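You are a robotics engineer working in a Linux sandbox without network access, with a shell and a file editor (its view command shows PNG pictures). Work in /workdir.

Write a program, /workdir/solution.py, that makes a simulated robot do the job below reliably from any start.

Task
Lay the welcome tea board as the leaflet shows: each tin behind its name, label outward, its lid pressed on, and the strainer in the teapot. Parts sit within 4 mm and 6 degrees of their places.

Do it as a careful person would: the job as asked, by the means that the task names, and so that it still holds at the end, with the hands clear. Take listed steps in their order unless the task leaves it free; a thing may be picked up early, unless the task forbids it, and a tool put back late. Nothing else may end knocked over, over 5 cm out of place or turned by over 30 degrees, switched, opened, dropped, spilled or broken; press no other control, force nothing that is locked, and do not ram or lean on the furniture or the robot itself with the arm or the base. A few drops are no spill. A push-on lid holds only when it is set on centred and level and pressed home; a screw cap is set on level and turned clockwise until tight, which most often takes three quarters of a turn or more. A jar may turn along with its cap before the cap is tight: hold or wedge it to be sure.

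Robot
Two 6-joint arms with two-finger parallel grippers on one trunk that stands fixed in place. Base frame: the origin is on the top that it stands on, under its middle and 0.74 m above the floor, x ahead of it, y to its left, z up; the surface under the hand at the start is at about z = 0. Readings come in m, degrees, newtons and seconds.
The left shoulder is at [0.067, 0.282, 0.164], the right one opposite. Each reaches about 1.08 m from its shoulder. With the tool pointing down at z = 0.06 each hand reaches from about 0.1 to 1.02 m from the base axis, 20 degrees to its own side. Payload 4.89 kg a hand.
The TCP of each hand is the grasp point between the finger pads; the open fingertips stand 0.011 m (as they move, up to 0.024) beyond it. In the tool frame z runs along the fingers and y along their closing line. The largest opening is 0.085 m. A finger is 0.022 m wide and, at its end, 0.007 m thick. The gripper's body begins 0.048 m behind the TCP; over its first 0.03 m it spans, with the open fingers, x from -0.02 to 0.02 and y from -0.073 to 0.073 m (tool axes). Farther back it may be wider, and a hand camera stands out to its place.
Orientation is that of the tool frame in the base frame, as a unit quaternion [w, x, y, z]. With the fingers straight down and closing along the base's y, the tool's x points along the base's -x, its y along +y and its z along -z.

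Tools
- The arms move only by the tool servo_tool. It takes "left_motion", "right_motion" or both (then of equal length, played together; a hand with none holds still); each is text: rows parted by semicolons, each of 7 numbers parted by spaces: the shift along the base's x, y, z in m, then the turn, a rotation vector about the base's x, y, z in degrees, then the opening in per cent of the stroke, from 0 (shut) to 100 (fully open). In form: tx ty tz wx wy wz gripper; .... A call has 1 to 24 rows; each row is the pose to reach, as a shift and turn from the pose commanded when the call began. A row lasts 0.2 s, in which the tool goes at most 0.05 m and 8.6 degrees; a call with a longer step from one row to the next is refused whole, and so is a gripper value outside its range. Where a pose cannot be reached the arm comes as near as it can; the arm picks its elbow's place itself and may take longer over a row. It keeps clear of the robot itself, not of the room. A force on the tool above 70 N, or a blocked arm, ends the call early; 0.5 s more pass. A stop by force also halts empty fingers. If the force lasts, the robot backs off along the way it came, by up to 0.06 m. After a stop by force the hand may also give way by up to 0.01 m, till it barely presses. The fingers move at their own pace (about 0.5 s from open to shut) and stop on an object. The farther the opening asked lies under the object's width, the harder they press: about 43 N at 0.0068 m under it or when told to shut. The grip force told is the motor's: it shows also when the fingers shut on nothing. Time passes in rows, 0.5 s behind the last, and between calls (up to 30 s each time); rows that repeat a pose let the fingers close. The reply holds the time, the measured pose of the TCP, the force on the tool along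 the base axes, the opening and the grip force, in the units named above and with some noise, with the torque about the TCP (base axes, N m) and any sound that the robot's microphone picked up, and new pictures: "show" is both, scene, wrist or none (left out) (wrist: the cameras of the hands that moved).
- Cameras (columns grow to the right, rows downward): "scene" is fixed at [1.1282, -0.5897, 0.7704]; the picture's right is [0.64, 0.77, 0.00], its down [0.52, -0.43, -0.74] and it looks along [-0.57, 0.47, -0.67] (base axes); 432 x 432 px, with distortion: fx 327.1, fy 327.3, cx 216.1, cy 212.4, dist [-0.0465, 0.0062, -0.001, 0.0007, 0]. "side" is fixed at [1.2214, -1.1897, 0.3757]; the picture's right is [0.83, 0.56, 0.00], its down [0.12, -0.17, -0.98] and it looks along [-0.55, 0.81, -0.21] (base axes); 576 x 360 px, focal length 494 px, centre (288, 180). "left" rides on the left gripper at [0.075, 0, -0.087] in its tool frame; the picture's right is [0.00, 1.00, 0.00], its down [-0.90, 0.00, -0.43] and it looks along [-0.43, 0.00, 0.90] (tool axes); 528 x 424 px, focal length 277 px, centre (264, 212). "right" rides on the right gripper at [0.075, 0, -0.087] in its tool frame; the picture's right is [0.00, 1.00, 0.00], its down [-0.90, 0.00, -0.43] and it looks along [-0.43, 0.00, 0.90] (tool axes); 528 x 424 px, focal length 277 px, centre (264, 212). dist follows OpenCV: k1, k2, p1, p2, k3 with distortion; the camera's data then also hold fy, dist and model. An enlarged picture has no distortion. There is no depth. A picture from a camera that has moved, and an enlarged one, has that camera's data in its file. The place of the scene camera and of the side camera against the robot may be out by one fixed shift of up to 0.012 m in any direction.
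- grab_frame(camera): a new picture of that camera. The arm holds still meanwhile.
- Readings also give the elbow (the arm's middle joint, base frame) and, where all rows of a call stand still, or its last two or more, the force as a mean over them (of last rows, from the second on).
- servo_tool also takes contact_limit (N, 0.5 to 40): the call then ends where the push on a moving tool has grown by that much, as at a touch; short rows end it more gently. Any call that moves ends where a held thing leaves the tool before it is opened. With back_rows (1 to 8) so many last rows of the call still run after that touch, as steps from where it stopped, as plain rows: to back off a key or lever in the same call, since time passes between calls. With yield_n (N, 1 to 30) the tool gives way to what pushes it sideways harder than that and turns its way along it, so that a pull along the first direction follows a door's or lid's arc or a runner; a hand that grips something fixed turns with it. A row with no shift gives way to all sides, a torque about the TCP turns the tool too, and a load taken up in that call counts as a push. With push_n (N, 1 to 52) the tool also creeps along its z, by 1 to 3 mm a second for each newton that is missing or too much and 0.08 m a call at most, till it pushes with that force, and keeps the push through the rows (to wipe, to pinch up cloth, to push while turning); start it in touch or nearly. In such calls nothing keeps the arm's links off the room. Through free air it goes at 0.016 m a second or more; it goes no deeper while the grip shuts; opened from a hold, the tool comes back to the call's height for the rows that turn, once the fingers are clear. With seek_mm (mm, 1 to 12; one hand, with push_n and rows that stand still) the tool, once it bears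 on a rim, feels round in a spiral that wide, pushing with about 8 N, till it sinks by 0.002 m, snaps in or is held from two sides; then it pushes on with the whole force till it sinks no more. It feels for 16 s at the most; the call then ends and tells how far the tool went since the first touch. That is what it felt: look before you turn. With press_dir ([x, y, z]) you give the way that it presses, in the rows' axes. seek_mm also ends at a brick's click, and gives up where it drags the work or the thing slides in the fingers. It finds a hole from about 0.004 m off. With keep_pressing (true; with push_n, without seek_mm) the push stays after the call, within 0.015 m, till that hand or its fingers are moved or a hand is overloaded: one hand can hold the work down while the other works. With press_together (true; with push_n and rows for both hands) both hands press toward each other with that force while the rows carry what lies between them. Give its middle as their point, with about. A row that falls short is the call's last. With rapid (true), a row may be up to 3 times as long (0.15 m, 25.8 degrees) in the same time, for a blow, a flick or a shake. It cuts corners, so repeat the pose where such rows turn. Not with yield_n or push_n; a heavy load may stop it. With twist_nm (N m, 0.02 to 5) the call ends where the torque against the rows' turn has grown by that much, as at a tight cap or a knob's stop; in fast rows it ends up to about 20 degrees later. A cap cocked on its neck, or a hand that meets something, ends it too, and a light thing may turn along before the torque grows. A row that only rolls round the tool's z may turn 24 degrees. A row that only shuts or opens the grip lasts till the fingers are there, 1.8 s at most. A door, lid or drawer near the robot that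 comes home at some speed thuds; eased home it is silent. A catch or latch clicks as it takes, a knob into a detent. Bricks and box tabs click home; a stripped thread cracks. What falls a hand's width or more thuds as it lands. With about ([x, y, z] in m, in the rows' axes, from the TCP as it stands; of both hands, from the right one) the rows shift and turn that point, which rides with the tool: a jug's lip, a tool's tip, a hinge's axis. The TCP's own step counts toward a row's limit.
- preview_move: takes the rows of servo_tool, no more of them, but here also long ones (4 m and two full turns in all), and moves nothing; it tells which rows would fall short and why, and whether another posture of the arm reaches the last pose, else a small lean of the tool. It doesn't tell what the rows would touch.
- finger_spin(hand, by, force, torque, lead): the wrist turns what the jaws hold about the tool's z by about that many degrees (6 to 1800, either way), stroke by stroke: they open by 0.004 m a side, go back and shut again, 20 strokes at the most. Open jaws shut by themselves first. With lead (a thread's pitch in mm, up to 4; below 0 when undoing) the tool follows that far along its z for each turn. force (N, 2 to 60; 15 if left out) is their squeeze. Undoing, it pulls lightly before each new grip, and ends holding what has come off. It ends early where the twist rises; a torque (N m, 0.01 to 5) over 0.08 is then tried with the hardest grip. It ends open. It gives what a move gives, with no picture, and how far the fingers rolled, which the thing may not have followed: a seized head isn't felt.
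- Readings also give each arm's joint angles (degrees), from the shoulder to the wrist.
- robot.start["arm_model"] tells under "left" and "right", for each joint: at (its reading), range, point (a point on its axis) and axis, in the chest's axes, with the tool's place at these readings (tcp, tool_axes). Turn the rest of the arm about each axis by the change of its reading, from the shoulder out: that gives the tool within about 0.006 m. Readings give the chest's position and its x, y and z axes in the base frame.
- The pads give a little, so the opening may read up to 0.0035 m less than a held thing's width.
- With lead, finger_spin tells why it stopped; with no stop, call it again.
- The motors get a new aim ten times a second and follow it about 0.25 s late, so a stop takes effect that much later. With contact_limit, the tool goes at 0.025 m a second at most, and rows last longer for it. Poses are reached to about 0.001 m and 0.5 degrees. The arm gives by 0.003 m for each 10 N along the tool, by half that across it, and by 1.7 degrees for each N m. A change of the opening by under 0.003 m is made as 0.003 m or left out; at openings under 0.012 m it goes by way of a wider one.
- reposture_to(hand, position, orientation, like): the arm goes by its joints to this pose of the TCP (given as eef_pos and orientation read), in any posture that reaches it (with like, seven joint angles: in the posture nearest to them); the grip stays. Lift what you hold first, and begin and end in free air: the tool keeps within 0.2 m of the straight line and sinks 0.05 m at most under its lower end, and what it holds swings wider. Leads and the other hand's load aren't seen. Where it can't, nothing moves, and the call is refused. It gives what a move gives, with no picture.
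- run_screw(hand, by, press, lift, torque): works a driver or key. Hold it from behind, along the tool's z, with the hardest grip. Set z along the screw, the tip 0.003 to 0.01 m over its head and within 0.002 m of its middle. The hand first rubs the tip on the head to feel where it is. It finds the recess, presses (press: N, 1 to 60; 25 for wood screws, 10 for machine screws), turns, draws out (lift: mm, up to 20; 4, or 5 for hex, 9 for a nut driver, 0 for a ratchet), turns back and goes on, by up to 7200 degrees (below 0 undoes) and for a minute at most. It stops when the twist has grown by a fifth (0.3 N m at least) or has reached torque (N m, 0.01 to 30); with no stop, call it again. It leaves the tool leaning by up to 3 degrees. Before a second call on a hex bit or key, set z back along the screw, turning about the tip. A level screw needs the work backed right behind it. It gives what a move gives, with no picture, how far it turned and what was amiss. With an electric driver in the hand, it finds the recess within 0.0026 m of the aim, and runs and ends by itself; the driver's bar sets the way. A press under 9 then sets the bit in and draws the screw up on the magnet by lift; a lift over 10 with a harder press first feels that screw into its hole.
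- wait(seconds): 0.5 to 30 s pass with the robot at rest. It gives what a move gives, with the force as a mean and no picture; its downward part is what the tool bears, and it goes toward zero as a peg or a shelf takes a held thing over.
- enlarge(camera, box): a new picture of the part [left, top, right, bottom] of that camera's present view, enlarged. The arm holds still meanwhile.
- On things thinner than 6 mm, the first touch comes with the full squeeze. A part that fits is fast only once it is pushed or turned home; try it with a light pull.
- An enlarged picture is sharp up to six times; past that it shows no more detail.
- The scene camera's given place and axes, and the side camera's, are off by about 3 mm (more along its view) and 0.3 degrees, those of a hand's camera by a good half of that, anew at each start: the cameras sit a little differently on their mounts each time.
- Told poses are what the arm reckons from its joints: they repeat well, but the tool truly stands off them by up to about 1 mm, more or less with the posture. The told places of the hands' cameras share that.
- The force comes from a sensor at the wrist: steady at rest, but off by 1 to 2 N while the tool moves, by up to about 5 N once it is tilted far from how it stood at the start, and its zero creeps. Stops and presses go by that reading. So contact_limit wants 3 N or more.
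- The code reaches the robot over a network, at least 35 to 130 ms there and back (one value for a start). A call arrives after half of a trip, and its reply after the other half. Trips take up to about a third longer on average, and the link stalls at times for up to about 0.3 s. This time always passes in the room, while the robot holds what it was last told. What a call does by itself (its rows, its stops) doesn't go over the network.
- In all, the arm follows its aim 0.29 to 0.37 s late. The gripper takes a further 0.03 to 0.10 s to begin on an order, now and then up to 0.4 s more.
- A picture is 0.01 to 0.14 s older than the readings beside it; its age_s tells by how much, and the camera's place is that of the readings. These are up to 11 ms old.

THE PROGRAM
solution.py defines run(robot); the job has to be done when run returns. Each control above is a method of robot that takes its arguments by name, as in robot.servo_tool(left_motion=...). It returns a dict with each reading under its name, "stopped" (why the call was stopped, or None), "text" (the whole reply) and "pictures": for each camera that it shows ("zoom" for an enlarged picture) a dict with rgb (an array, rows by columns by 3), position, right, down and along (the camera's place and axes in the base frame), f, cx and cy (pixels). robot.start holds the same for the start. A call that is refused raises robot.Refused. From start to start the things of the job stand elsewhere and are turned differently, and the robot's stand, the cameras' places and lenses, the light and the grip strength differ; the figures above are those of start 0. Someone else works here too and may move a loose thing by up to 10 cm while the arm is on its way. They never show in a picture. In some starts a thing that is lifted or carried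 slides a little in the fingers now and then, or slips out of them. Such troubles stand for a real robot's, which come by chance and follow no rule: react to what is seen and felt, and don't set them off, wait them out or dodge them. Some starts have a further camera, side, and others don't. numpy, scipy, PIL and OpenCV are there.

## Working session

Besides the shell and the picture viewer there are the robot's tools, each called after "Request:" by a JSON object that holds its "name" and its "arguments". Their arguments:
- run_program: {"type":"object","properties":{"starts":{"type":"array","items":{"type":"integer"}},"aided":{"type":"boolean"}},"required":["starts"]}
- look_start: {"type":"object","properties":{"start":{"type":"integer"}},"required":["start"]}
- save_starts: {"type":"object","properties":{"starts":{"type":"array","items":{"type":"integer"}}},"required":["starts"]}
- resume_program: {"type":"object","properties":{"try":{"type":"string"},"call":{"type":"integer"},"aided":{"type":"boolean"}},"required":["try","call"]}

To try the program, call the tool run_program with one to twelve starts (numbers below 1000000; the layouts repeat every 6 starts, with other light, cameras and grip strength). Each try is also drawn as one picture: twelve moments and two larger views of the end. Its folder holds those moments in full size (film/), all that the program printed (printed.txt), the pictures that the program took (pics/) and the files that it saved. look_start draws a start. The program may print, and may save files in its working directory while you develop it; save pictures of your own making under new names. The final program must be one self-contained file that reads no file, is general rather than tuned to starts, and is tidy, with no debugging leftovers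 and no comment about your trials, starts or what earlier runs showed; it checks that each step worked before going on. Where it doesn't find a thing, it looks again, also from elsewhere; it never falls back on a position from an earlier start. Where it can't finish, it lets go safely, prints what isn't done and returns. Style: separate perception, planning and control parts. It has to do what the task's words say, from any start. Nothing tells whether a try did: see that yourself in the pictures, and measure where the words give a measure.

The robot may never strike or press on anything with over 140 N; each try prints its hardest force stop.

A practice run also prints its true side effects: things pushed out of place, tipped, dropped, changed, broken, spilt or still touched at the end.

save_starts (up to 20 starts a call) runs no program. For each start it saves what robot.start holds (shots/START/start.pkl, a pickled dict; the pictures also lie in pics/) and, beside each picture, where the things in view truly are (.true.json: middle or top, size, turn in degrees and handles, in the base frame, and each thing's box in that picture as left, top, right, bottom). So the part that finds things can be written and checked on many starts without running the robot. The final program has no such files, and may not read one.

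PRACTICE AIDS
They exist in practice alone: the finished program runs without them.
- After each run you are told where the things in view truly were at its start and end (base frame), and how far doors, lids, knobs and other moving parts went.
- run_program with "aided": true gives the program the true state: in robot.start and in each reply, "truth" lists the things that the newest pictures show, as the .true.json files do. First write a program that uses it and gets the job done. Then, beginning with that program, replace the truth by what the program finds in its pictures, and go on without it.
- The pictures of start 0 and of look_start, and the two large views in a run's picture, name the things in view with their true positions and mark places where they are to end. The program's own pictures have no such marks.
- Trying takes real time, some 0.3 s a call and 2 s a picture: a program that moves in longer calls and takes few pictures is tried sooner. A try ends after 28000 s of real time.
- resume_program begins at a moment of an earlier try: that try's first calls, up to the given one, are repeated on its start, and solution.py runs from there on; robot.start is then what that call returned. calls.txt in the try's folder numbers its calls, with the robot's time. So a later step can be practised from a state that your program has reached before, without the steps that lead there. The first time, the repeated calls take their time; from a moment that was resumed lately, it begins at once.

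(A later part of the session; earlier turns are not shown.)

```bash
cd /workdir/my; cat src/d_planning.py src/e_control.py
```

```text
# ======================================================================================
# Planning: poses and paths that keep the hand and the arm's links clear
# ======================================================================================

class Trouble(Exception):
    """A step did not work."""


def arm_spheres(side, tool):
    """Spheres (x, y, z, radius) along the arm's links with the elbow up; None beyond its reach."""
    mirror = np.array([1.0, -SIDES[side], 1.0])
    along, camera_side = tool.R[:, 2] * mirror, tool.R[:, 0] * mirror
    base, wrist = np.array([60.0, -420.0, 164.0]), tool.p * mirror - 242 * along
    dx, dy, _ = wrist - base
    if math.hypot(dx, dy) < 180:
        return None
    swing = math.atan2(dy, dx) - math.asin(134 / math.hypot(dx, dy))
    ahead, inward, up = turn(z=math.degrees(swing)).T
    knuckle = wrist - 100 * unit(np.cross(along, inward))
    out, rise = (knuckle - base) @ ahead, (knuckle - base) @ up
    span = math.hypot(out, rise)
    wrist_at_limit = abs(along @ inward) > 0.85 or camera_side @ unit(wrist - knuckle) > 0.97
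    if wrist_at_limit or not 170 < span < 800:
        return None
    lean = math.atan2(out, rise) - math.acos((425 ** 2 + span ** 2 - 392 ** 2) / (850 * span))
    elbow = base + 425 * (ahead * math.sin(lean) + up * math.cos(lean))
    links = [(base + 38 * inward, base + 158 * inward, 60),
             (base + 138 * inward, elbow + 138 * inward, 52),
             (elbow + 27 * inward, elbow + 147 * inward, 55),
             (elbow + 7 * inward, knuckle - 127 * inward, 40),
             (knuckle - 147 * inward, knuckle, 40), (knuckle, wrist, 42),
             (wrist, wrist + 100 * along, 42)]
    spheres = []
    for a, b, radius in links:
        centres = np.linspace(a, b, math.ceil(math.dist(a, b) / 25) + 1) * mirror
        spheres.append(np.c_[centres, np.full(len(centres), radius)])
    return np.vstack(spheres)


def arm_room(side, tool, blocks):
    spheres = arm_spheres(side, tool)
    if spheres is None:
        return -100.0
    return float((distance_to(blocks, spheres[:, :3]) - spheres[:, 3]).min())


BODY_POINTS = np.vstack([block.skin(22) for block in HAND_BODY])


@functools.lru_cache(maxsize=None)
def hand_points(gap):
    return np.vstack([block.skin(10) for block in finger_blocks(gap)] + [BODY_POINTS])


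def hand_room(tool, points, blocks, above=-np.inf):
    """The room around points of the hand; those under a height count as if they were at it."""
    near = [block for block in blocks if block.distance(tool.p) < 220]
    return float(min(distance_to(near, np.maximum(tool(points), (-np.inf, -np.inf, above))).min(),
                     100))


def shortfall(room, wanted):
    """A cost that grows as the room falls below what is wanted, and steeply on contact."""
    return 20 * max(0.0, 1 - room / wanted) ** 2 + 20 * max(0.0, 1 - room)


def lean_of(tool):
    """The angle between the fingers and straight down."""
    return 180 - tool.tilt


def looks_down(tool):
    """Whether the hand's camera sees what is under the fingers."""
    return lean_of(tool) < 30


def change_of_lean(a, b):
    return turn_vector(turn(z=-b.yaw) @ b.R @ a.R.T @ turn(z=a.yaw))


def between(a, b, share):
    """A pose on the way from a to b. The wrist cannot spin freely, so yaw never wraps."""
    lean = turn(*(share * change_of_lean(a, b))) @ turn(z=-a.yaw) @ a.R
    return Pose(a.p + share * (b.p - a.p), turn(z=a.yaw + share * (b.yaw - a.yaw)) @ lean)


def poses_along(waypoints, step, angle):
    """Poses from the first waypoint (left out) to the last, at most a step and an angle apart."""
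    poses = []
    for a, b in zip(waypoints, waypoints[1:]):
        rotation = math.hypot(b.yaw - a.yaw, *change_of_lean(a, b))
        count = math.ceil(max(math.dist(a.p, b.p) / step, rotation / angle, 0.01))
        poses += [between(a, b, (i + 1) / count) for i in range(count)]
    return poses


def passing_height(start, end, points, blocks, margin):
    """The lowest height of the TCP at which the hand and its load pass over everything."""
    path = [start] + poses_along([start, end], 25, 12)
    swept = np.vstack([pose.at_height(0)(points) for pose in path])
    height = TRAY_RIM + margin - swept[:, 2].min()
    for block in blocks:
        if block.pose.tilt < 1:
            flat = np.c_[swept[:, :2], np.full(len(swept), block.pose.p[2])]
            over = block.distance(flat) < 12
            if over.any():
                top = block.pose.p[2] + block.half[2]
                height = max(height, top + margin - swept[over, 2].min())
    leaning = [block for block in blocks if block.pose.tilt >= 1]
    while distance_to(leaning, swept + (0, 0, height)).min() < 6 and height < 400:
        height += 15
    return height


def sides_for(point, goal_y=0.0):
    """The arms, with the handier one for a point first."""
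    return sorted(SIDES, key=lambda side: -SIDES[side] * (point[1] + goal_y / 2 + 60))


def take_nearest(part, parts):
    """Of the like parts that still wait, let this step take the one nearest to its place."""
    waiting = [other for other in parts
               if other.name == part.name and other.seat and not other.in_place]
    nearest = min(waiting, key=lambda other: math.dist(other.pose.p, part.goal.p), default=part)
    (part.seat, part.carrier), (nearest.seat, nearest.carrier) = (
        (nearest.seat, nearest.carrier), (part.seat, part.carrier))


def grasp_pose(grip, yaw, pitch):
    """The tool's pose, in a part's frame, with the pads centred on the part's axis."""
    tips = grip.tips + 7 * abs(math.sin(math.radians(pitch)))
    contact = min(grip.shape.height - tips, 30) / 2
    behind_tips = min(contact / (math.cos(math.radians(pitch)) + 1e-6), max(contact, 11))
    R = attitude(yaw, pitch)
    return Pose((0, 0, tips + contact) - R[:, 2] * (fingertip(grip.width) - behind_tips), R)


@functools.lru_cache(maxsize=None)
def grasps(grip):
    """The grasps of a grip in which only the pads touch the part."""
    points = hand_points(grip.width)
    palm = points[points[:, 2] < fingertip(grip.width) - 50]
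    poses = [grasp_pose(grip, yaw, pitch) for pitch in range(-90, 91, 6) for yaw in grip.yaws]
    return [pose for pose in poses if distance_to(grip.shape.bulk, pose(palm)).min() > 0]


@dataclass
class Transfer:
    """How one arm moves a part from origin to a seat on a carrier; hold is its pose in the hand."""
    side: str
    part: Part
    grip: Grip
    origin: Pose
    hold: Pose
    seat: Pose
    carrier: Thing = None

    @property
    def target(self):
        return self.carrier.pose @ self.seat if self.carrier else self.seat

    def tool_for(self, pose):
        return pose @ self.hold.inverse()

    def tool_over(self, pose):
        """Like tool_for, but raised until the open fingers are clear of the part."""
        tool = self.tool_for(pose)
        top = pose(self.part.shape.skin)[:, 2].max()
        return tool.raised(top + 25 - tool(hand_points(self.grip.opening))[:, 2].min())


class TransferPlanner:
    """Chooses how one arm takes a part and sets it down, by the room and the lean of the hand."""
    STEEPEST_TAKE, STEEPEST_IN_SIGHT, WORST_COST = 67, 25, 120

    def __init__(self, scene, part, side, grip):
        self.scene, self.part, self.side, self.grip = scene, part, side, grip
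        self.blocks = scene.blocks(part) + WALLS
        self.points = hand_points(self.grip.opening)
        self.floor = scene.level(part.middle)
        self.costs = {}

    def to_its_place(self):
        """None if the part cannot go straight there. A spoon stands nowhere else."""
        part = self.part
        if part.shape is not SPOON and (part.fallen or not part.facing_known):
            return None
        steepest = 90 if part.shape is SPOON and part.fallen else self.STEEPEST_IN_SIGHT
        return self._best([part.place.spun(spin) for spin in part.spins], part.support, steepest)

    def to_a_free_spot(self, shunned=()):
        if self.part.shape is SPOON:
            return None
        return self._best([spot.spun(spin) for spot in self._free_spots(6, shunned)
                           for spin in range(0, 360, 30)], None, 91)

    def _free_spots(self, count, shunned):
        """Some level places, roomy and near to the part but well away from the shunned blocks."""
        radius = np.hypot(*self.part.shape.skin[:, :2].T).max()
        spots = np.array([self.scene.ground((x, y))
                          for x in range(350, 676, 25) for y in range(-560, 461, 20)])
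        spots = spots[(distance_to(self.blocks, spots + (0, 0, 4)) > radius + 8)
                      & (distance_to(shunned, spots) > radius + 90)]
        merit = (np.minimum(distance_to(self.blocks, spots + (0, 0, 70)), 110)
                 - np.linalg.norm(spots - self.part.middle, axis=1) / 5)
        chosen = []
        for spot in spots[np.argsort(-merit)]:
            if len(chosen) < count and all(math.dist(spot, other.p) > 60 for other in chosen):
                chosen.append(Pose(spot))
        return chosen

    def _best(self, seats, carrier, steepest):
        best, least = None, self.WORST_COST
        for take in self._takes():
            if self._lean_cost(take) >= least or self._cost(take, self.floor) >= least:
                continue
            for seat in seats:
                transfer = Transfer(self.side, self.part, self.grip, self.part.pose,
                                    take.inverse() @ self.part.pose, seat, carrier)
                give = transfer.tool_for(transfer.target)
                total = self._cost(take, self.floor) + abs(take.yaw - give.yaw) / 150
                if lean_of(give) > steepest or total + self._lean_cost(give) >= least:
                    continue
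                total += self._cost(give, TABLE_TOP)
                if total < least:
                    total += self._way_cost(take, give)
                if total < least:
                    best, least = transfer, total
        return best

    def _takes(self):
        """The tool's poses on the part, the steepest first; the fingertips stay on its floor."""
        takes = [self.part.pose @ grasp for grasp in grasps(self.grip)]
        tips = square_around(np.zeros(3), 11, self.grip.opening / 2, [fingertip(self.grip.opening)])
        return sorted((take.raised(max(0, self.floor - 2.5 - take(tips)[:, 2].min()))
                       for take in takes
                       if lean_of(take) < self.STEEPEST_TAKE and abs(take.R[2, 1]) < 0.45),
                      key=self._lean_cost)

    @staticmethod
    def _lean_cost(tool):
        camera_below = tool.R[2, 0] < -0.01
        return (0.2 * lean_of(tool) + (lean_of(tool) / 45) ** 4 + 0.05 * camera_below
                + 40 * tool.R[2, 1] ** 2 + (tool.yaw / 110) ** 4 + 500 * (abs(tool.yaw) > 172))

    def _cost(self, tool, floor):
        key = tuple(np.round(np.r_[tool.p, 100 * tool.R.ravel()]))
        if key not in self.costs:
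            room = hand_room(tool, self.points, self.blocks, floor + 8)
            self.costs[key] = (self._lean_cost(tool) + shortfall(room, 2 * self.grip.slack)
                               + shortfall(hand_room(tool, BODY_POINTS, [TABLE]) - TRAY_FLOOR, 15)
                               + 3 * shortfall(self._links_room(tool), 25))
        return self.costs[key]

    def _links_room(self, tool):
        return arm_room(self.side, tool, self.scene.fixed() + [TABLE])

    def _way_cost(self, take, give):
        """The cost of the tightest place on the way from a level hand to take, give and back."""
        take, give = (tool.at_height(max(tool.p[2] + 50, 190)) for tool in (take, give))
        level = Pose((480, SIDES[self.side] * 150, 250), attitude(0))
        way = poses_along([level, take, give, level], 60, 15)
        return shortfall(min(min(self._links_room(tool), hand_room(tool, BODY_POINTS, WALLS))
                             for tool in way), 15)


def squared(pose, yaw):
    """A round thing's pose spun to a yaw or, if it leans, so that its y is level."""
    x, y, _ = pose.R[:, 2]
    azimuth = math.degrees(math.atan2(y, x)) if pose.tilt > 1 else yaw
    return Pose(pose.p, turn(z=azimuth) @ turn(y=pose.tilt * (pose.tilt > 1)))


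def first_transfer(scene, part, *plans):
    """The transfer by the first of some plans that works with any arm and grip, or None."""
    goal = part.goal if part.support.seat else part.pose
    if not part.shape.period:
        part.seen_at(squared(part.pose, goal.yaw))
    planners = [TransferPlanner(scene, part, side, grip)
                for side in sides_for(part.middle, goal.p[1]) for grip in part.grips]
    return next(filter(None, (plan(planner) for plan in plans for planner in planners)), None)


def uppermost(scene, part):
    """The first of the things that have to come off a part before it is taken, or the part."""
    riders = [other for other in scene.parts if other.carrier is part and not other.snapped]
    return uppermost(scene, riders[0]) if riders else part


def plan_transfer(scene, part):
    """Move a part to its place; failing that, stand it or what hinders it somewhere roomier."""
    def gap_to(other):
        return distance_to(other.blocks(), part.pose(part.shape.skin)).min()

    plans = [TransferPlanner.to_its_place, TransferPlanner.to_a_free_spot]
    top = uppermost(scene, part)
    transfer = first_transfer(scene, top, *(plans if top is part else plans[1:]))
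    loose = [other for other in scene.parts if other is not part and other.carrier is None]
    for other in sorted(loose, key=gap_to):
        if transfer is None and gap_to(other) < 45:
            transfer = first_transfer(scene, other,
                                      lambda planner: planner.to_a_free_spot(part.blocks()))
    if transfer is None:
        raise Trouble(f'there is no room to move the {part.name}')
    return transfer


def viewing_pose(side, eye, target, yaw, fixed):
    """The tool's pose that shows target above the fingers, from eye or as near to it as fits."""
    def from_place(place):
        ahead = turn(z=yaw)[:, 0] @ (place - target)
        R = attitude(yaw, 9 + math.degrees(math.atan2(ahead, place[2] - target[2])))
        return Pose(place - R @ CAMERA_IN_TOOL.p, R)

    def room(pose):
        return min(arm_room(side, pose, fixed), hand_room(pose, hand_points(FULL_GAP), fixed))

    roomy = np.array([420, SIDES[side] * 200, eye[2]])
    shares = np.linspace(0, 1, 11)
    poses = [from_place(eye + share * (roomy - eye)) for share in shares]
    return poses[np.argmin([shortfall(room(pose), 30) for pose in poses] + 12 * shares)]


def resting_pose(side, fixed):
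    """A pose high on the arm's own side, as far out as its links have room."""
    poses = [Pose((x, SIDES[side] * y, 330), attitude(0))
             for x in (450, 500, 550) for y in range(160, 341, 30)]
    return min(poses,
               key=lambda pose: shortfall(arm_room(side, pose, fixed), 40) - abs(pose.p[1]) / 60)


def plan_leaflet_push(side, start, leaflet, distance, blocks):
    """Waypoints for shut fingers to push the leaflet by its edge on this side toward the other."""
    outward = SIDES[side] * leaflet.R[:, 1]
    edge = (leaflet @ CARD)((0, SIDES[side] * CARD_HALF_WIDTH, 0.47 * CARD_HEIGHT))
    points = hand_points(0.0)
    behind_tips = points[points[:, 2] < -15]

    def room(pose, shift):
        around = blocks + LEAFLET.blocks_at(leaflet.shifted(-shift * outward))
        return min(arm_room(side, pose, around), hand_room(pose, behind_tips, around))

    def plan(lean, inward, yaw):
        R = leaflet.R @ turn(x=SIDES[side] * inward) @ turn(y=lean) @ attitude(yaw)
        thickness = 14 if yaw == 0 else 11
        touching = Pose(edge - R[:, 2] * (fingertip(0) - 16) + thickness * outward, R)
        beside, pushed = touching.shifted(18 * outward), touching.shifted(-distance * outward)
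        free = pushed.shifted(15 * outward)
        way_in = [start, beside.shifted(-110 * R[:, 2]), beside]
        way_out = [free, free.shifted(-110 * R[:, 2])]
        rooms = [room(pose, 0) for pose in poses_along(way_in, 60, 20)]
        rooms += [room(between(touching, pushed, share), share * distance) for share in (0, 0.5, 1)]
        rooms += [room(pose, distance) for pose in way_out]
        return min(*rooms, 15) - 0.1 * inward - 0.01 * abs(yaw), way_in[1:], pushed, way_out

    merit, *path = max((plan(*choice) for choice in itertools.product(
        (25, 35, 45, 55), (0, 10, 20, 30), (-90, 0, 90))), key=lambda result: result[0])
    if merit < -5:
        raise Trouble('there is no room to push the leaflet')
    return path


# ======================================================================================
# Control: the arms' moves, grips and cameras
# ======================================================================================

class Slipped(Trouble):
    """A part has left the fingers."""

    def __init__(self, part):
        super().__init__(f'the {part.name} slipped out of the fingers')
        self.part = part


class Link:
    """The robot and its latest readings, shared by both arms."""

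    def __init__(self, robot):
        self.robot, self.readings, self.sounds = robot, dict(robot.start), []

    def call(self, control, **arguments):
        try:
            reply = getattr(self.robot, control)(**arguments)
        except self.robot.Refused as refusal:
            raise Trouble(f'{control} was refused: {refusal}') from refusal
        self.readings.update(reply)
        self.sounds.append(str(reply.get('heard', '')))
        return reply

    def heard(self, sound):
        """Whether the microphone has picked up a sound since this was last asked."""
        sounds, self.sounds = self.sounds, []
        return any(sound in text for text in sounds)


class Arm:
    """Moves in straight lines, feels for contact and takes pictures.

    The fingers keep to opening unless they grip. load is the transfer of the part in them.
    """
    ROWS_PER_CALL = 20

    def __init__(self, link, side):
        self.link, self.side = link, side
        self.opening, self.gripping, self.load = FULL_GAP, False, None
        self.mount = Pose()

    def _reading(self, name):
        return np.array(self.link.readings[f'{self.side}_{name}'], float)

    @property
    def pose(self):
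        rotation = Rotation.from_quat(np.roll(self._reading('orientation'), -1))
        return Pose(self._reading('eef_pos') * 1000, rotation.as_matrix())

    @property
    def gap(self):
        return float(self._reading('finger_gap')) * 1000

    def outline(self):
        """Points on the hand and on what it holds, in the tool frame."""
        if self.load is None:
            return hand_points(round(self.opening))
        return np.vstack([hand_points(round(self.gap)), self.load.hold(self.load.part.shape.skin)])

    def _play(self, poses, **options):
        """Run through the poses, one row each; gives why the robot stopped early, if it did."""
        stroke = 0 if self.gripping else 100 * self.opening / FULL_GAP
        for first in range(0, len(poses), self.ROWS_PER_CALL):
            start = self.pose
            rows = [(*(pose.p - start.p) / 1000, *turn_vector(pose.R @ start.R.T), stroke)
                    for pose in poses[first:first + self.ROWS_PER_CALL]]
            text = '; '.join(' '.join(f'{value:.5f}' for value in row) for row in rows)
            reply = self.link.call('servo_tool', **{f'{self.side}_motion': text}, **options)
            if self.load:
                self._follow_load()
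            if reply['stopped']:
                return reply['stopped']
        return None

    def _follow_load(self):
        part = self.load.part
        part.put(self.pose @ self.load.hold)
        if self.gap < self.load.grip.width / 2:
            self.load = None
            raise Slipped(part)

    def move(self, *waypoints):
        """Go through free air, pausing at each waypoint so that no corner is cut."""
        poses, target = [], waypoints[-1]
        for a, b in zip((self.pose,) + waypoints, waypoints):
            if max(a.offset_to(b)) > 0.3 or b is target:
                poses += poses_along([a, b], 30, 7) + [b]
        stopped = self._play(poses)
        if not stopped and self.pose.offset_to(target)[0] > 4:
            stopped = self._play(poses_along([self.pose, target], 30, 7) + [target])
        distance, angle = self.pose.offset_to(target)
        if stopped or distance > 15 or angle > 5:
            raise Trouble(f'the {self.side} arm did not arrive: {stopped or "no way there"}')

    def settle(self, pose):
        """Take out what is left of the error to a pose."""
        for _ in range(2):
            distance, angle = self.pose.offset_to(pose)
            if distance > 0.5 or angle > 0.4:
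                self.move(pose)

    def feel(self, target, limit, gentle=0.0):
        """Go to target, the last gentle mm slowly; True if something pushed back on the way."""
        start = self.pose
        distance = start.offset_to(target)[0]
        slow_from = between(start, target, max(0.0, 1 - gentle / (distance + 1e-9)))
        poses = poses_along([start, slow_from], 40, 4) if distance > gentle else []
        poses += poses_along([slow_from, target], max(1.6, gentle / 14), 4) if gentle else []
        return bool(self._play(poses + [target], contact_limit=limit))

    def press(self, force):
        """Push along the fingers for a moment, and come back."""
        start = self.pose
        self._play([start] * 8, push_n=force)
        self.move(start.raised(12))

    def weigh(self):
        """The downward force on the hand at rest."""
        self.link.call('wait', seconds=0.5)
        return -self._reading('mean force')[2]

    def grip(self):
        self.gripping = True
        self._play([self.pose] * 3)

    def let_go(self):
        self.gripping, self.load = False, None
        self._play([self.pose] * 3)

    def look(self, points=None):
        """A view from the hand's camera, enlarged to just hold the points if some are given."""
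        frame = None if points is None else self._frame_around(points)
        if frame:
            picture = self.link.call('enlarge', camera=self.side, box=frame)['pictures']['zoom']
        else:
            picture = self.link.call('grab_frame', camera=self.side)['pictures'][self.side]
        return View(picture, self.pose, self.gap, self.mount)

    def _frame_around(self, points):
        """The part of the picture that holds the points; None if that is nearly all of it."""
        q = (self.pose @ CAMERA_IN_TOOL).local(points)
        pixels = CAMERA_SIZE / 2 + CAMERA_FOCAL * q[:, :2] / np.maximum(q[:, 2:], 20)
        low, high = (np.clip(corner, 0, CAMERA_SIZE) for corner in (pixels.min(0), pixels.max(0)))
        share = max(*(high - low) / CAMERA_SIZE, 0.25)
        if share > 0.94:
            return None
        half = share * CAMERA_SIZE / 2
        middle = np.clip((low + high) / 2, half, CAMERA_SIZE - half)
        return [int(round(value)) for value in (*(middle - half), *(middle + half))]


class Mover:
    """Takes the arms about the scene, one at a time and over the things on the table."""
    CLEAR_HEIGHT = 190

    def __init__(self, robot, scene):
        self.link, self.scene = Link(robot), scene
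        self.arms = {side: Arm(self.link, side) for side in SIDES}
        self.active = None

    def use(self, side, more=()):
        """The arm on one side, with the other one out of its way and clear of some more blocks."""
        if self.active is not self.arms[side] or more:
            self.park(next(arm for arm in self.arms.values() if arm.side != side), more)
        self.active = self.arms[side]
        return self.active

    def park(self, arm, more=()):
        self.travel(arm, resting_pose(arm.side, self.scene.fixed() + list(more)))

    def travel(self, arm, target):
        """Go up, across and down, feeling the way down among the things."""
        start = arm.pose
        if arm.load:
            blocks, margin = self.scene.blocks(arm.load.part), max(22, arm.load.grip.overlap)
        else:
            blocks, margin = self.scene.blocks(), 18
        height = passing_height(start, target, arm.outline(), blocks, margin)
        if arm.load is None and math.dist(start.p[:2], target.p[:2]) > 20:
            height = max(height, self.CLEAR_HEIGHT)
        arm.move(*(pose.at_height(max(pose.p[2], height)) for pose in (start, target)))
        if target.p[2] < height and arm.feel(target, 6):
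            raise Trouble(f'the {arm.side} hand met something on its way down')

    def look_at(self, arm, target, offset, yaw=0, points=None):
        self.travel(arm, viewing_pose(arm.side, target + offset, target, yaw, self.scene.fixed()))
        return arm.look(points)
```

```bash
cd /workdir/my; cat src/c_perception.py
```

```text
# ======================================================================================
# Perception: shapes are matched to the edges in the hand cameras' pictures
# ======================================================================================

# Hue range, saturation range.
PAINTS = {'red': ((-25, 18), (0.45, 1)), 'gold': ((22, 60), (0.5, 1)),
          'wood': ((15, 55), (0.35, 1)), 'green': ((80, 160), (0.3, 1)),
          'teal': ((125, 200), (0.2, 1)), 'blue': ((180, 245), (0.3, 1)),
          'pale': ((-180, 180), (0, 0.42))}


class View:
    """One picture of a hand's camera, with the camera's place and the edges in it."""

    def __init__(self, picture, tool, gap, mount):
        axes = np.array([picture['right'], picture['down'], picture['along']], float).T
        told = Pose(np.array(picture['position']) * 1000, Rotation.from_matrix(axes).as_matrix())
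        self.camera, self.tool = told @ mount, tool
        self.focal = picture['f']
        self.centre = np.array([picture['cx'], picture['cy']]) - 0.5
        self.tone = cv2.GaussianBlur(picture['rgb'].astype(np.float32), (0, 0), 0.9)
        self.size = np.array(self.tone.shape[1::-1])
        self.unmasked = self._outside_hand(gap)
        self.hsv = cv2.cvtColor(self.tone / 255, cv2.COLOR_RGB2HSV)
        self.brightest = float(cv2.blur(self.hsv[..., 2], (9, 9)).max())
        self._thin_edges()
        self.blurred, self.painted = {}, {}

    def _outside_hand(self, gap):
        mask = np.zeros(self.tone.shape[:2], np.uint8)
        mask[3:-3, 3:-3] = 1
        for block in finger_blocks(gap) + HAND_BODY[:1]:
            corners = self.project(self.tool(block.skin(1000)))
            cv2.fillConvexPoly(mask, cv2.convexHull(np.round(corners).astype(np.int32)), 0)
        return cv2.erode(mask, np.ones((3, 3)))

    def _thin_edges(self):
        """Edges one pixel wide, as vectors of their strength along twice their direction."""
        gx, gy = (cv2.Sobel(self.tone, -1, i, 1 - i, scale=1 / 8) for i in (1, 0))
        xx, yy, xy = (gx * gx).mean(2), (gy * gy).mean(2), (gx * gy).mean(2)
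        doubled = np.arctan2(2 * xy, xx - yy)
        slope = np.sqrt(np.hypot(xx - yy, 2 * xy))
        self.brightness = cv2.blur(self.tone.mean(2), (7, 7)) + 12
        self.grain = 2.5 * float(np.percentile(slope, 30)) + 0.1
        v, u = np.indices(slope.shape, np.float32)
        du, dv = np.cos(doubled / 2), np.sin(doubled / 2)
        crest = np.all([slope >= cv2.remap(slope, u + s * du, v + s * dv, cv2.INTER_LINEAR)
                        for s in (-1, 1)], 0)
        strength = self.strength(slope, self.brightness) * crest * self.unmasked
        self.edges = np.dstack([strength * np.cos(doubled), strength * np.sin(doubled)])

    def strength(self, slope, brightness):
        contrast = np.maximum(slope - self.grain, 0) / brightness
        return contrast / (contrast + 0.025)

    def edge_field(self, blur):
        if blur not in self.blurred:
            self.blurred[blur] = cv2.GaussianBlur(self.edges, (0, 0), blur) * (2.5 * blur)
        return self.blurred[blur]

    def project(self, points):
        q = self.camera.local(points)
        return self.centre + self.focal * q[..., :2] / np.maximum(q[..., 2:], 5)

    def sample(self, image, pixels):
        u, v = (np.clip(pixels[..., i] + 0.5, 0, self.size[i] - 1).astype(int) for i in (0, 1))
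        return image[v, u]

    def shows(self, points, blocks=()):
        """Which points lie in the picture and are hidden neither by the hand nor by a block."""
        seen = self.sample(self.unmasked, self.project(points)) > 0
        if len(blocks) and seen.any():
            depths = np.r_[1:30:4, 30:200:10][:, None]
            rays = points[seen, None] + unit(self.camera.p - points[seen])[:, None] * depths
            seen[seen] = distance_to(blocks, rays).min(1) > 0.5
        return seen

    def normals(self, points, tangents):
        along = unit(self.project(points + 0.1 * tangents) - self.project(points))
        return np.c_[-along[:, 1], along[:, 0]]

    def leverage(self, points, normals):
        """How far an edge moves across itself, in pixels, for each mm along the camera's axes."""
        q = self.camera.local(points)
        return np.c_[normals, -(normals * q[:, :2]).sum(1) / q[:, 2]] * self.focal / q[:, 2:]

    def nearest_edges(self, pixels, normals, reach):
        """The offset along each normal to the most telling edge there, and its strength."""
        steps = np.arange(-math.ceil(reach) - 2, math.ceil(reach) + 2.1, 0.5)
        across = np.c_[-normals[:, 1], normals[:, 0]]
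        profile = 0
        for aside in (-1.5, 0, 1.5):
            spots = (pixels + aside * across)[:, None] + steps[:, None] * normals[:, None]
            profile += cv2.remap(self.tone, spots.astype(np.float32), None, cv2.INTER_CUBIC) / 3
        slope = np.linalg.norm(profile[:, 2:] - profile[:, :-2], axis=2) / math.sqrt(3)
        before, middle, after, steps = slope[:, :-2], slope[:, 1:-1], slope[:, 2:], steps[2:-2]
        strength = self.strength(middle, self.sample(self.brightness, pixels)[:, None])
        strength *= (middle > before) & (middle >= after) & (np.abs(steps) <= reach)
        best = np.arange(len(pixels)), (strength * np.exp(-(steps / reach) ** 2)).argmax(1)
        bend = np.minimum(before[best] - 2 * middle[best] + after[best], -1e-6)
        fine = np.clip(0.25 * (before[best] - after[best]) / bend, -0.5, 0.5)
        return steps[best[1]] + fine, strength[best]

    def has_paint(self, points, paint):
        if paint not in self.painted:
            (low, high), (palest, richest) = PAINTS[paint]
            hue, saturation, value = np.moveaxis(self.hsv, -1, 0)
            glare = (value > 0.9 * self.brightest) & (paint == 'gold')
            self.painted[paint] = glare | (((hue - low) % 360 <= high - low)
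                                           & (saturation >= palest) & (saturation <= richest))
        return self.sample(self.painted[paint], self.project(points))


@dataclass
class Match:
    pose: Pose
    support: float = 0.0
    paint: float = 0.0

    def convinces(self, support=0.3):
        return self.support >= support and self.paint >= 0.35


class Matcher:
    """Finds the pose of one shape in some views, allowing for the blocks that may hide it.

    Spans and spreads are six numbers, for the shifts and turns along the axes of a frame.
    """
    PIXEL_STEPS = (1.5, 2.2, 3.3, 5.0, 7.5, 11.0, 16.0, 24.0)

    def __init__(self, shape, views, blocks=()):
        self.shape, self.views, self.blocks = shape, views, blocks

    def outlines(self, pose):
        """For each view, the edge points to be expected in it, in the shape's own frame."""
        found = []
        for view in self.views:
            points, tangents = self.shape.outline(pose.local(view.camera.p))
            seen = view.shows(pose(points), self.blocks)
            found.append((points[seen], tangents[seen]))
        return found

    def locate(self, guess, spans, frame=None):
        """The best match within the spans around a guess."""
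        frame = frame or Pose(guess(self.shape.middle))
        spans = np.array(spans, float)
        outlines = self.outlines(guess)
        if sum(len(points) for points, _ in outlines) < 15:
            return Match(guess)
        matches = [self.refine(guess, frame, delta, spans / 2, outlines)
                   for delta in self.sweep(guess, frame, spans, outlines, keep=3)]
        best = max(matches, key=lambda match: match.support)
        delta = np.r_[frame.local(best.pose(guess.local(frame.p))),
                      turn_vector(frame.R.T @ best.pose.R @ guess.R.T @ frame.R)]
        return self.refine(guess, frame, delta, spans / 2, self.outlines(best.pose))

    def scan(self, centre, spans, keep):
        """Likely poses within wide spans, judged by the edges that show from straight above."""
        outline = self.shape.outline(np.array([0, 0, 1e4]))
        if len(self.shape.profile):
            outline = tuple(part[self._on_top_rings(*outline)] for part in outline)
        frame = Pose(centre.p)
        deltas = self.sweep(centre, frame, np.array(spans, float), [outline] * len(self.views),
                            keep, by_paint=self.shape.paint is not None)
        return [centre.nudged(frame, delta) for delta in deltas]

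    @staticmethod
    def _on_top_rings(points, tangents):
        on_ring = (np.abs((points * tangents).sum(1)) < 1e-3) & (tangents[:, 2] == 0)
        return on_ring & (points[:, 2] > 7)

    def scan_tumbled(self, centre, reach, keep):
        """Likely poses around a point of a thing that leans or has fallen over."""
        across = np.arange(-reach, reach + 1, 5)
        ticks = [across, across, [TRAY_FLOOR / 2, BOARD_TOP - 2], [0], [0], [0]]
        found = []
        for R in self.shape.tumbles():
            pose = self.shape.resting(R, centre * (1, 1, 0))
            outlines = [self.shape.outline(pose.local(view.camera.p)) for view in self.views]
            scores = self._score_grid(pose, Pose(), ticks, self._thinned(outlines, 70), 3.0,
                                      self.shape.paint is not None)
            found += [(score, pose.shifted(delta[:3]))
                      for score, delta in self._peaks(scores, ticks, 3)]
        best = []
        for _, pose in sorted(found, key=lambda pair: -pair[0]):
            near = sum(math.dist(pose(self.shape.middle), other(self.shape.middle)) < 25
                       for other in best)
            if near < 4 and len(best) < keep:
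                best.append(pose)
        return best

    def sweep(self, guess, frame, spans, outlines, keep, by_paint=False):
        """Try a grid of poses, then finer grids around the best; gives their offsets."""
        outlines = self._thinned(outlines, 160)
        rates = np.max([np.sqrt((self._jacobian(view, guess, frame, *outline)[0] ** 2).mean(0))
                        for view, outline in zip(self.views, outlines) if len(outline[0])], 0)
        count = sum(len(points) for points, _ in outlines)

        def best_on_grid(centre, spans, keep, budget):
            for pixels in self.PIXEL_STEPS:
                halves = np.round(spans * rates / pixels).astype(int)
                if np.prod(2.0 * halves + 1) * count <= budget:
                    break
            ticks = [middle + np.linspace(-span, span, 2 * half + 1) * (half > 0)
                     for middle, span, half in zip(centre, spans, halves)]
            scores = self._score_grid(guess, frame, ticks, outlines, 0.55 * pixels, by_paint)
            deltas = [delta for _, delta in self._peaks(scores, ticks, keep)]
            if pixels <= self.PIXEL_STEPS[1]:
                return deltas
            finer = np.minimum(spans, pixels / 1.5 / (rates + 1e-9))
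            return [best_on_grid(delta, finer, 1, budget)[0] for delta in deltas]

        return best_on_grid(np.zeros(6), spans, keep, 1.2e7 if spans[:2].max() > 60 else 2e6)

    @staticmethod
    def _thinned(outlines, count):
        return [tuple(part[::len(part) // count + 1] for part in outline) for outline in outlines]

    @staticmethod
    def _peaks(scores, ticks, keep):
        peaks = np.argwhere(scores == maximum_filter(scores, 3))
        return [(scores[tuple(peak)], np.array([tick[i] for tick, i in zip(ticks, peak)]))
                for peak in peaks[np.argsort(-scores[tuple(peaks.T)])[:keep]]]

    def _score_grid(self, guess, frame, ticks, outlines, blur, by_paint):
        shifts = np.stack(np.meshgrid(*ticks[:3], indexing='ij'), -1).reshape(-1, 3) @ frame.R.T
        scores = []
        for angles in itertools.product(*ticks[3:]):
            pose = guess.nudged(frame, (0, 0, 0, *angles))
            weight = np.ones(len(shifts))
            if by_paint:
                patches = pose(self.shape.patch[::2]) + shifts[:, None]
                weight = np.minimum(self._paint_share(patches), 0.6)
            alive = weight > 0.2
            total, seen = np.zeros(len(shifts)), np.full(len(shifts), 0.0)
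            for view, (points, tangents) in zip(self.views, outlines):
                normal = view.normals(pose(points), tangents @ pose.R.T)
                pixels = view.project(pose(points) + shifts[alive, None])
                edges = view.sample(view.edge_field(blur), pixels)
                agreement = (edges[..., 0] * (normal[:, 0] ** 2 - normal[:, 1] ** 2)
                             + edges[..., 1] * 2 * normal[:, 0] * normal[:, 1])
                total[alive] += np.clip(agreement, -0.5, 1).sum(1)
                seen[alive] += 0.2 * len(points) + 0.8 * view.sample(view.unmasked, pixels).sum(1)
            scores.append(weight * total / (seen + 1))
        return np.array(scores).T.reshape([len(tick) for tick in ticks])

    def _paint_share(self, points, blocks=()):
        painted = seen = 0
        for view in self.views:
            shown = view.shows(points, blocks)
            painted = painted + (shown & view.has_paint(points, self.shape.paint)).sum(-1)
            seen = seen + shown.sum(-1)
        return painted / np.maximum(seen, 3)

    def _jacobian(self, view, pose, frame, points, tangents):
        """Edge movement for each unit of the pose's offsets, and of the camera's own."""
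        points = pose(points)
        normals = view.normals(points, tangents @ pose.R.T)
        in_camera = view.leverage(points, normals)
        in_frame = in_camera @ view.camera.R.T @ frame.R
        by_pose = np.c_[in_frame, np.radians(np.cross(frame.local(points), in_frame))]
        by_camera = -np.c_[in_camera, np.radians(np.cross(view.camera.local(points), in_camera))]
        return by_pose, by_camera, normals

    def _edge_misfits(self, pose, frame, outlines, reach):
        rows = []
        for view, (points, tangents) in zip(self.views, outlines):
            if len(points):
                by_pose, by_camera, normals = self._jacobian(view, pose, frame, points, tangents)
                misfit, strength = view.nearest_edges(view.project(pose(points)), normals, reach)
                rows.append(np.c_[by_pose, by_camera, misfit, strength])
        rows = np.vstack(rows or [np.zeros((1, 14))])
        return rows[:, :12], rows[:, 12], rows[:, 13]

    @staticmethod
    def _robust_step(jacobian, misfit, strength, reach, so_far, spreads):
        prior = 1 / (np.asarray(spreads) + 1e-4) ** 2
        step = np.zeros(len(so_far))
        for _ in range(5):
            weight = 2 * strength / (1 + ((misfit - jacobian @ step) / (0.4 * reach)) ** 2) ** 2
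            step = np.linalg.solve(jacobian.T @ (jacobian * weight[:, None]) + np.diag(prior),
                                   jacobian.T @ (weight * misfit) - prior * so_far)
        return step

    def refine(self, guess, frame, delta, spreads, outlines):
        """Least squares on the nearest edges, starting from an offset to the guess."""
        for reach in (3.5, 2.5, 2.0, 1.5):
            jacobian, misfit, strength = self._edge_misfits(guess.nudged(frame, delta), frame,
                                                            outlines, reach)
            step = self._robust_step(jacobian[:, :6], misfit, strength, reach, delta, spreads)
            delta = delta + step
        pose = guess.nudged(frame, delta)
        return Match(pose, self.support(pose, outlines), self.paint(pose))

    def support(self, pose, outlines):
        """The share of the expected edges that the views show, weighted by their strength."""
        return float(self._agreements(pose, outlines).mean())

    def evidence(self, pose):
        """Like support, but it also grows with the length of the edges that are explained."""
        return float((self._agreements(pose, self.outlines(pose)) - 0.25).sum())

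    def _agreements(self, pose, outlines):
        agreements = [np.zeros(5)]
        for view, (points, tangents) in zip(self.views, outlines):
            normal = view.normals(pose(points), tangents @ pose.R.T)
            edges = view.sample(view.edge_field(1.2), view.project(pose(points)))
            agreements.append(edges[:, 0] * (normal[:, 0] ** 2 - normal[:, 1] ** 2)
                              + edges[:, 1] * 2 * normal[:, 0] * normal[:, 1])
        return np.clip(np.concatenate(agreements), -0.5, 1)

    def paint(self, pose):
        if self.shape.paint is None:
            return 1.0
        return float(self._paint_share(pose(self.shape.patch), self.blocks))

    def calibrate(self, pose):
        """Fit the pose of a level thing together with the error of the camera's mount."""
        frame, delta = Pose(pose.p), np.zeros(12)
        told = [view.camera for view in self.views]
        spreads = (5, 5, 0, 0, 0, 2) + (2, 2, 2, 0.2, 0.2, 0.2)
        for reach in (9, 7, 5, 4, 3, 2.5, 2, 1.5, 1.5):
            now = pose.nudged(frame, delta[:6])
            delta += self._robust_step(*self._edge_misfits(now, frame, self.outlines(now), reach),
                                       reach, delta, spreads)
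            correction = Pose(delta[6:9], turn(*delta[9:]))
            for view, camera in zip(self.views, told):
                view.camera = camera @ correction
        pose = pose.nudged(frame, delta[:6])
        return Match(pose, self.support(pose, self.outlines(pose)), self.paint(pose)), correction


def locate_gripped(grip, view, expected, blocks):
    """The pose of a part on which the fingers have just closed; they centre it between them."""
    frame = Pose(expected(grip.shape.middle), turn(z=view.tool.yaw))
    spans = (5, 1.5, 0, 0, 0, grip.twist / 3)
    return Matcher(grip.shape, [view], blocks).locate(expected, spans, frame)


def locate_held(grip, view, hold):
    """The pose of a part in the fingers, where it may have slid down or, more rarely, swung."""
    matcher, expected = Matcher(grip.shape, [view]), view.tool @ hold
    pads = Pose(view.tool((0, 0, 5)), turn(z=view.tool.yaw))
    if grip.shape is SPOON:
        expected = matcher.locate(expected, (0, 2.5, 0, 3, 0, 0), pads).pose
    slid = max((expected.raised(-slide) for slide in np.arange(-9, grip.overlap, 1.5)),
               key=matcher.evidence)
    if grip.shape is SPOON:
        return matcher.locate(slid, (0, 1.5, 0, 2, 0, 0), pads)
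    upright = matcher.locate(slid, (0, 1.5, 2, 0, 0, grip.twist), pads)
    swung = matcher.locate(upright.pose, (5, 1.5, 6, 3, 12, grip.twist / 3), pads)
    return swung if swung.support > upright.support + 0.07 else upright


def plate_paints(views, board):
    """The paint of the name plate before each tin's place, which is the paint of its tin."""
    def share(place, paint):
        points = board(rectangle(NAME_PLATE_X, place[1], BOARD_TOP, 5.4, 24, 3)[0])
        return sum((view.has_paint(points, paint) & view.shows(points)).mean() for view in views)

    return max(itertools.permutations(TINS), key=lambda paints: sum(map(share, TIN_PLACES, paints)))


def facing_label(views, shape, pose, blocks):
    """A tin's pose turned so that its x points out of the label; None if no view shows that."""
    faces = [pose.spun(angle) for angle in (0, 90, 180, 270)]
    bare = np.zeros(4)
    for i, face in enumerate(faces):
        points, votes = face(TIN_LABEL), []
        for view in views:
            if unit(view.camera.p - points.mean(0)) @ face.R[:, 0] > 0.2:
                votes += list(~view.has_paint(points, shape.paint)[view.shows(points, blocks)])
        bare[i] = np.mean(votes) if len(votes) > 20 else 0
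    second, first = np.sort(bare)[-2:]
    return faces[bare.argmax()] if first > 0.55 and first > second + 0.25 else None


Survey = collections.namedtuple('Survey', 'views centre reach')
Sighting = collections.namedtuple('Sighting', 'pose carrier')


class Scene:
    """What is known of the things on the table."""

    def __init__(self):
        self.board, self.leaflet = Thing('board', BOARD), Thing('leaflet', LEAFLET)
        self.holder = Thing('spoon holder', SPOON_HOLDER)
        self.trays = {side: Thing('tray', TRAY) for side in SIDES}
        self.parts = []

    def blocks(self, *but):
        things = [self.board, self.leaflet, self.holder, *self.trays.values(), *self.parts]
        return [RACKS] + [block for thing in things if thing not in but for block in thing.blocks()]

    def fixed(self):
        """What stands high enough to meet an arm's links."""
        return WALLS + [RACKS] + self.leaflet.blocks()

    def level(self, point):
        """The height of the surface that a thing would stand on at a point."""
        spot = np.array([point[0], point[1], BOARD_TOP / 2])
        if self.board.seat and self.board.blocks()[0].distance(spot) < 0:
            in_recess = distance_to(BOARD.hollows, self.board.pose.local(spot) + (0, 0, 14)) < -15
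            return RECESS_FLOOR if in_recess else BOARD_TOP
        areas = [TRAY_AREA.carried_by(tray.pose) for tray in self.trays.values() if tray.seat]
        return TRAY_FLOOR if distance_to(areas, spot) < 0 else TABLE_TOP

    def ground(self, point):
        return np.array([point[0], point[1], self.level(point)])

    def missing(self):
        return [thing for thing in [self.holder] + self.parts if thing.seat is None]

    def lose(self, thing):
        """Forget where a thing is, and all that it carries."""
        thing.last_seen = thing.middle
        for part in self.parts:
            if part.carrier is thing:
                self.lose(part)
        thing.seat, thing.carrier, thing.label_seen = None, None, False

    def has_room(self, shape, pose, carrier=None):
        """Whether a shape at a pose would stay out of the things that are known."""
        others = self.blocks(self.board, carrier)
        cores = np.array([block.pose.p for block in shape.blocks_at(pose)])
        return (distance_to(others, pose(shape.skin)).min() > -4
                and distance_to(others, cores).min() > 0
                and distance_to(self.leaflet.blocks(), cores * (1, 1, 0)).min() > 8)

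    # ---- Following things whose places are known

    def matcher(self, thing, views):
        near = [block for block in self.blocks(thing)
                if thing.seat is None or block.distance(thing.pose.p) < 300]
        return Matcher(thing.shape, views, near)

    def confirm(self, thing, views, spans, support=0.3):
        """Look for a thing close to where it is believed to be; faint edges need its paint."""
        if thing.shape is SPOON and not thing.fallen:
            return self.stands_in_slot(thing, views)
        yaw_shows = thing.shape.period > 0 or thing.pose.tilt > 10
        spans = np.array(spans) * (1, 1, 1, 1, 1, yaw_shows)
        match = self.matcher(thing, views).locate(thing.pose, spans)
        confirmed = match.convinces(support) or match.support >= support + 0.1
        if confirmed:
            thing.seen_at(match.pose)
        return confirmed

    def stands_in_slot(self, spoon, views):
        """A spoon stands only in a slot, and there it can do no more than lean a little."""
        mouth = spoon.pose @ Pose((0, 0, 20))
        match = self.matcher(spoon, views).locate(spoon.pose, (1, 1, 0, 4, 5, 6), mouth)
        return spoon.carrier is not None and match.support > 0.17

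    def confirm_board(self, views):
        return self.confirm(self.board, views, (5, 5, 0, 0, 0, 1.5), 0.35)

    def measure(self, part, views):
        """Fit a part in full to close views; it counts as upright unless they clearly deny that."""
        if part.shape is SPOON and not part.fallen:
            return self.stands_in_slot(part, views)
        matcher = self.matcher(part, views)
        match = matcher.locate(part.pose, (6, 6, 8, 8, 8, 8))
        if match.pose.tilt < 15:
            middle = match.pose(part.shape.middle)
            guess = Pose.upright(*(middle - part.shape.middle), match.pose.yaw)
            upright = matcher.locate(guess, (3, 3, 4, 0, 0, part.shape.twist))
            if upright.support > match.support - 0.05:
                match = upright
        if match.convinces(0.33):
            part.seen_at(match.pose)
        return match.convinces(0.33)

    def well_in_view(self, thing, views):
        matcher = self.matcher(thing, views)
        shown = sum(len(points) for points, _ in matcher.outlines(thing.pose))
        whole = sum(len(thing.shape.outline(thing.pose.local(view.camera.p))[0]) for view in views)
        return shown > 0.55 * whole

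    def doubtful(self, views):
        """Follow the things that have shifted a little, and give those that may be gone.

        The spoons are too thin to be judged from afar, and a lid speaks for what it covers.
        """
        sizeable = [thing for thing in [self.holder] + self.parts if thing.shape is not SPOON]
        covered = [thing.carrier for thing in sizeable]
        return [thing for thing in sizeable
                if thing.seat and thing not in covered and self.well_in_view(thing, views)
                and not self.confirm(thing, views, (6, 6, 0, 0, 0, 6), 0.33)]

    def read_labels(self, views):
        for tin in self.parts:
            if tin.seat and not tin.facing_known and not tin.fallen:
                pose = facing_label(views, tin.shape, tin.pose, self.blocks(tin))
                if pose:
                    tin.seen_at(pose)
                    tin.label_seen = True

    # ---- Finding things whose places are not known

    def find_fixture(self, thing, views, centre, spans, support):
        """Look for a large thing that stands on the table."""
        matcher = self.matcher(thing, views)
        guesses = matcher.scan(centre, spans, 4) + ([thing.pose] if thing.seat else [])
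        best = max((matcher.locate(guess, (6, 6, 0, 0, 0, 2)) for guess in guesses),
                   key=lambda match: match.support)
        if best.convinces(support):
            thing.put(best.pose)
        return best.convinces(support)

    def standing(self, shape, count, survey):
        """The likeliest upright poses of a shape in a survey."""
        matcher = Matcher(shape, survey.views, self.blocks())
        turns_in_scan = shape.period / 2 * (len(shape.profile) == 0)
        guesses = matcher.scan(Pose((*survey.centre[:2], TRAY_FLOOR)),
                               (survey.reach, survey.reach, 0, 0, 0, turns_in_scan), count + 2)
        spans = (6, 15, 0, 0, 0, 4) if turns_in_scan else (6, 6, 0, 0, 0, shape.period / 2)
        guesses = [guess.at_height(self.level(guess.p)) for guess in guesses]
        return [matcher.locate(guess, spans, guess) for guess in guesses]

    def tumbled(self, shape, survey):
        """The likeliest poses in a survey of a shape that does not stand upright."""
        matcher = Matcher(shape, survey.views, self.blocks())
        return [matcher.locate(guess, (4, 4, 8, 8, 8, 8))
                for guess in matcher.scan_tumbled(survey.centre, survey.reach, 16)]

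    def find_standing(self, surveys):
        """Give each missing thing the best upright match of its shape that has room.

        The spoons are taken to be in their holder, until the fingers tell otherwise.
        """
        shapes = collections.Counter(thing.shape for thing in self.missing())
        found = [(shape, match) for shape, count in shapes.items() if shape is not SPOON
                 for survey in surveys for match in self.standing(shape, count, survey)]
        for shape, match in sorted(found, key=lambda pair: -pair[1].support):
            thing = next((thing for thing in self.missing() if thing.shape is shape), None)
            if thing and match.convinces(0.4) and self.has_room(shape, match.pose):
                thing.put(match.pose)
        if self.holder.seat:
            spoons = [part for part in self.parts if part.shape is SPOON]
            for spoon, slot in zip(spoons, HOLDER_SLOTS):
                spoon.put(self.holder.pose @ slot, self.holder)
        self.read_labels([view for survey in surveys for view in survey.views])

    def free_slots(self, spoon):
        """The slots in which a missing spoon may stand."""
        slots = [Sighting(spoon.goal, self.board)]
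        if self.holder.seat:
            slots += [Sighting(self.holder.pose @ slot, self.holder) for slot in HOLDER_SLOTS]
        return [slot for slot in slots if self.has_room(SPOON, *slot)]

    def sightings(self, thing, survey):
        """Where a survey may show a thing: upright at first, then fallen if it may have fallen."""
        found, may_have_fallen = [], thing in self.parts and thing.last_seen is not None
        if thing.shape is not SPOON:
            found += [(match, None) for match in self.standing(thing.shape, 2, survey)]
            if may_have_fallen and thing.support.seat:
                matcher = Matcher(thing.shape, survey.views, self.blocks())
                found.append((matcher.locate(thing.goal, (2, 2, 4, 0, 0, 0)), thing.support))
        yield from self._likeliest(thing, found, 0.52)
        found = [(match, carrier) for match, carrier in found if match.support < 0.52]
        if may_have_fallen:
            found += [(match, None) for match in self.tumbled(thing.shape, survey)]
        yield from self._likeliest(thing, found, 0.3)

    def _likeliest(self, thing, found, support):
        likely, axis = [], [(0, 0, 0), (0, 0, 60)]
        for match, carrier in sorted(found, key=lambda pair: -pair[0].support):
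            repeated = any(np.allclose(pose(axis), match.pose(axis), atol=6) for pose, _ in likely)
            if (match.convinces(support) and not repeated
                    and self.has_room(thing.shape, match.pose, carrier)):
                likely.append(Sighting(match.pose, carrier))
        return likely[:3]
```

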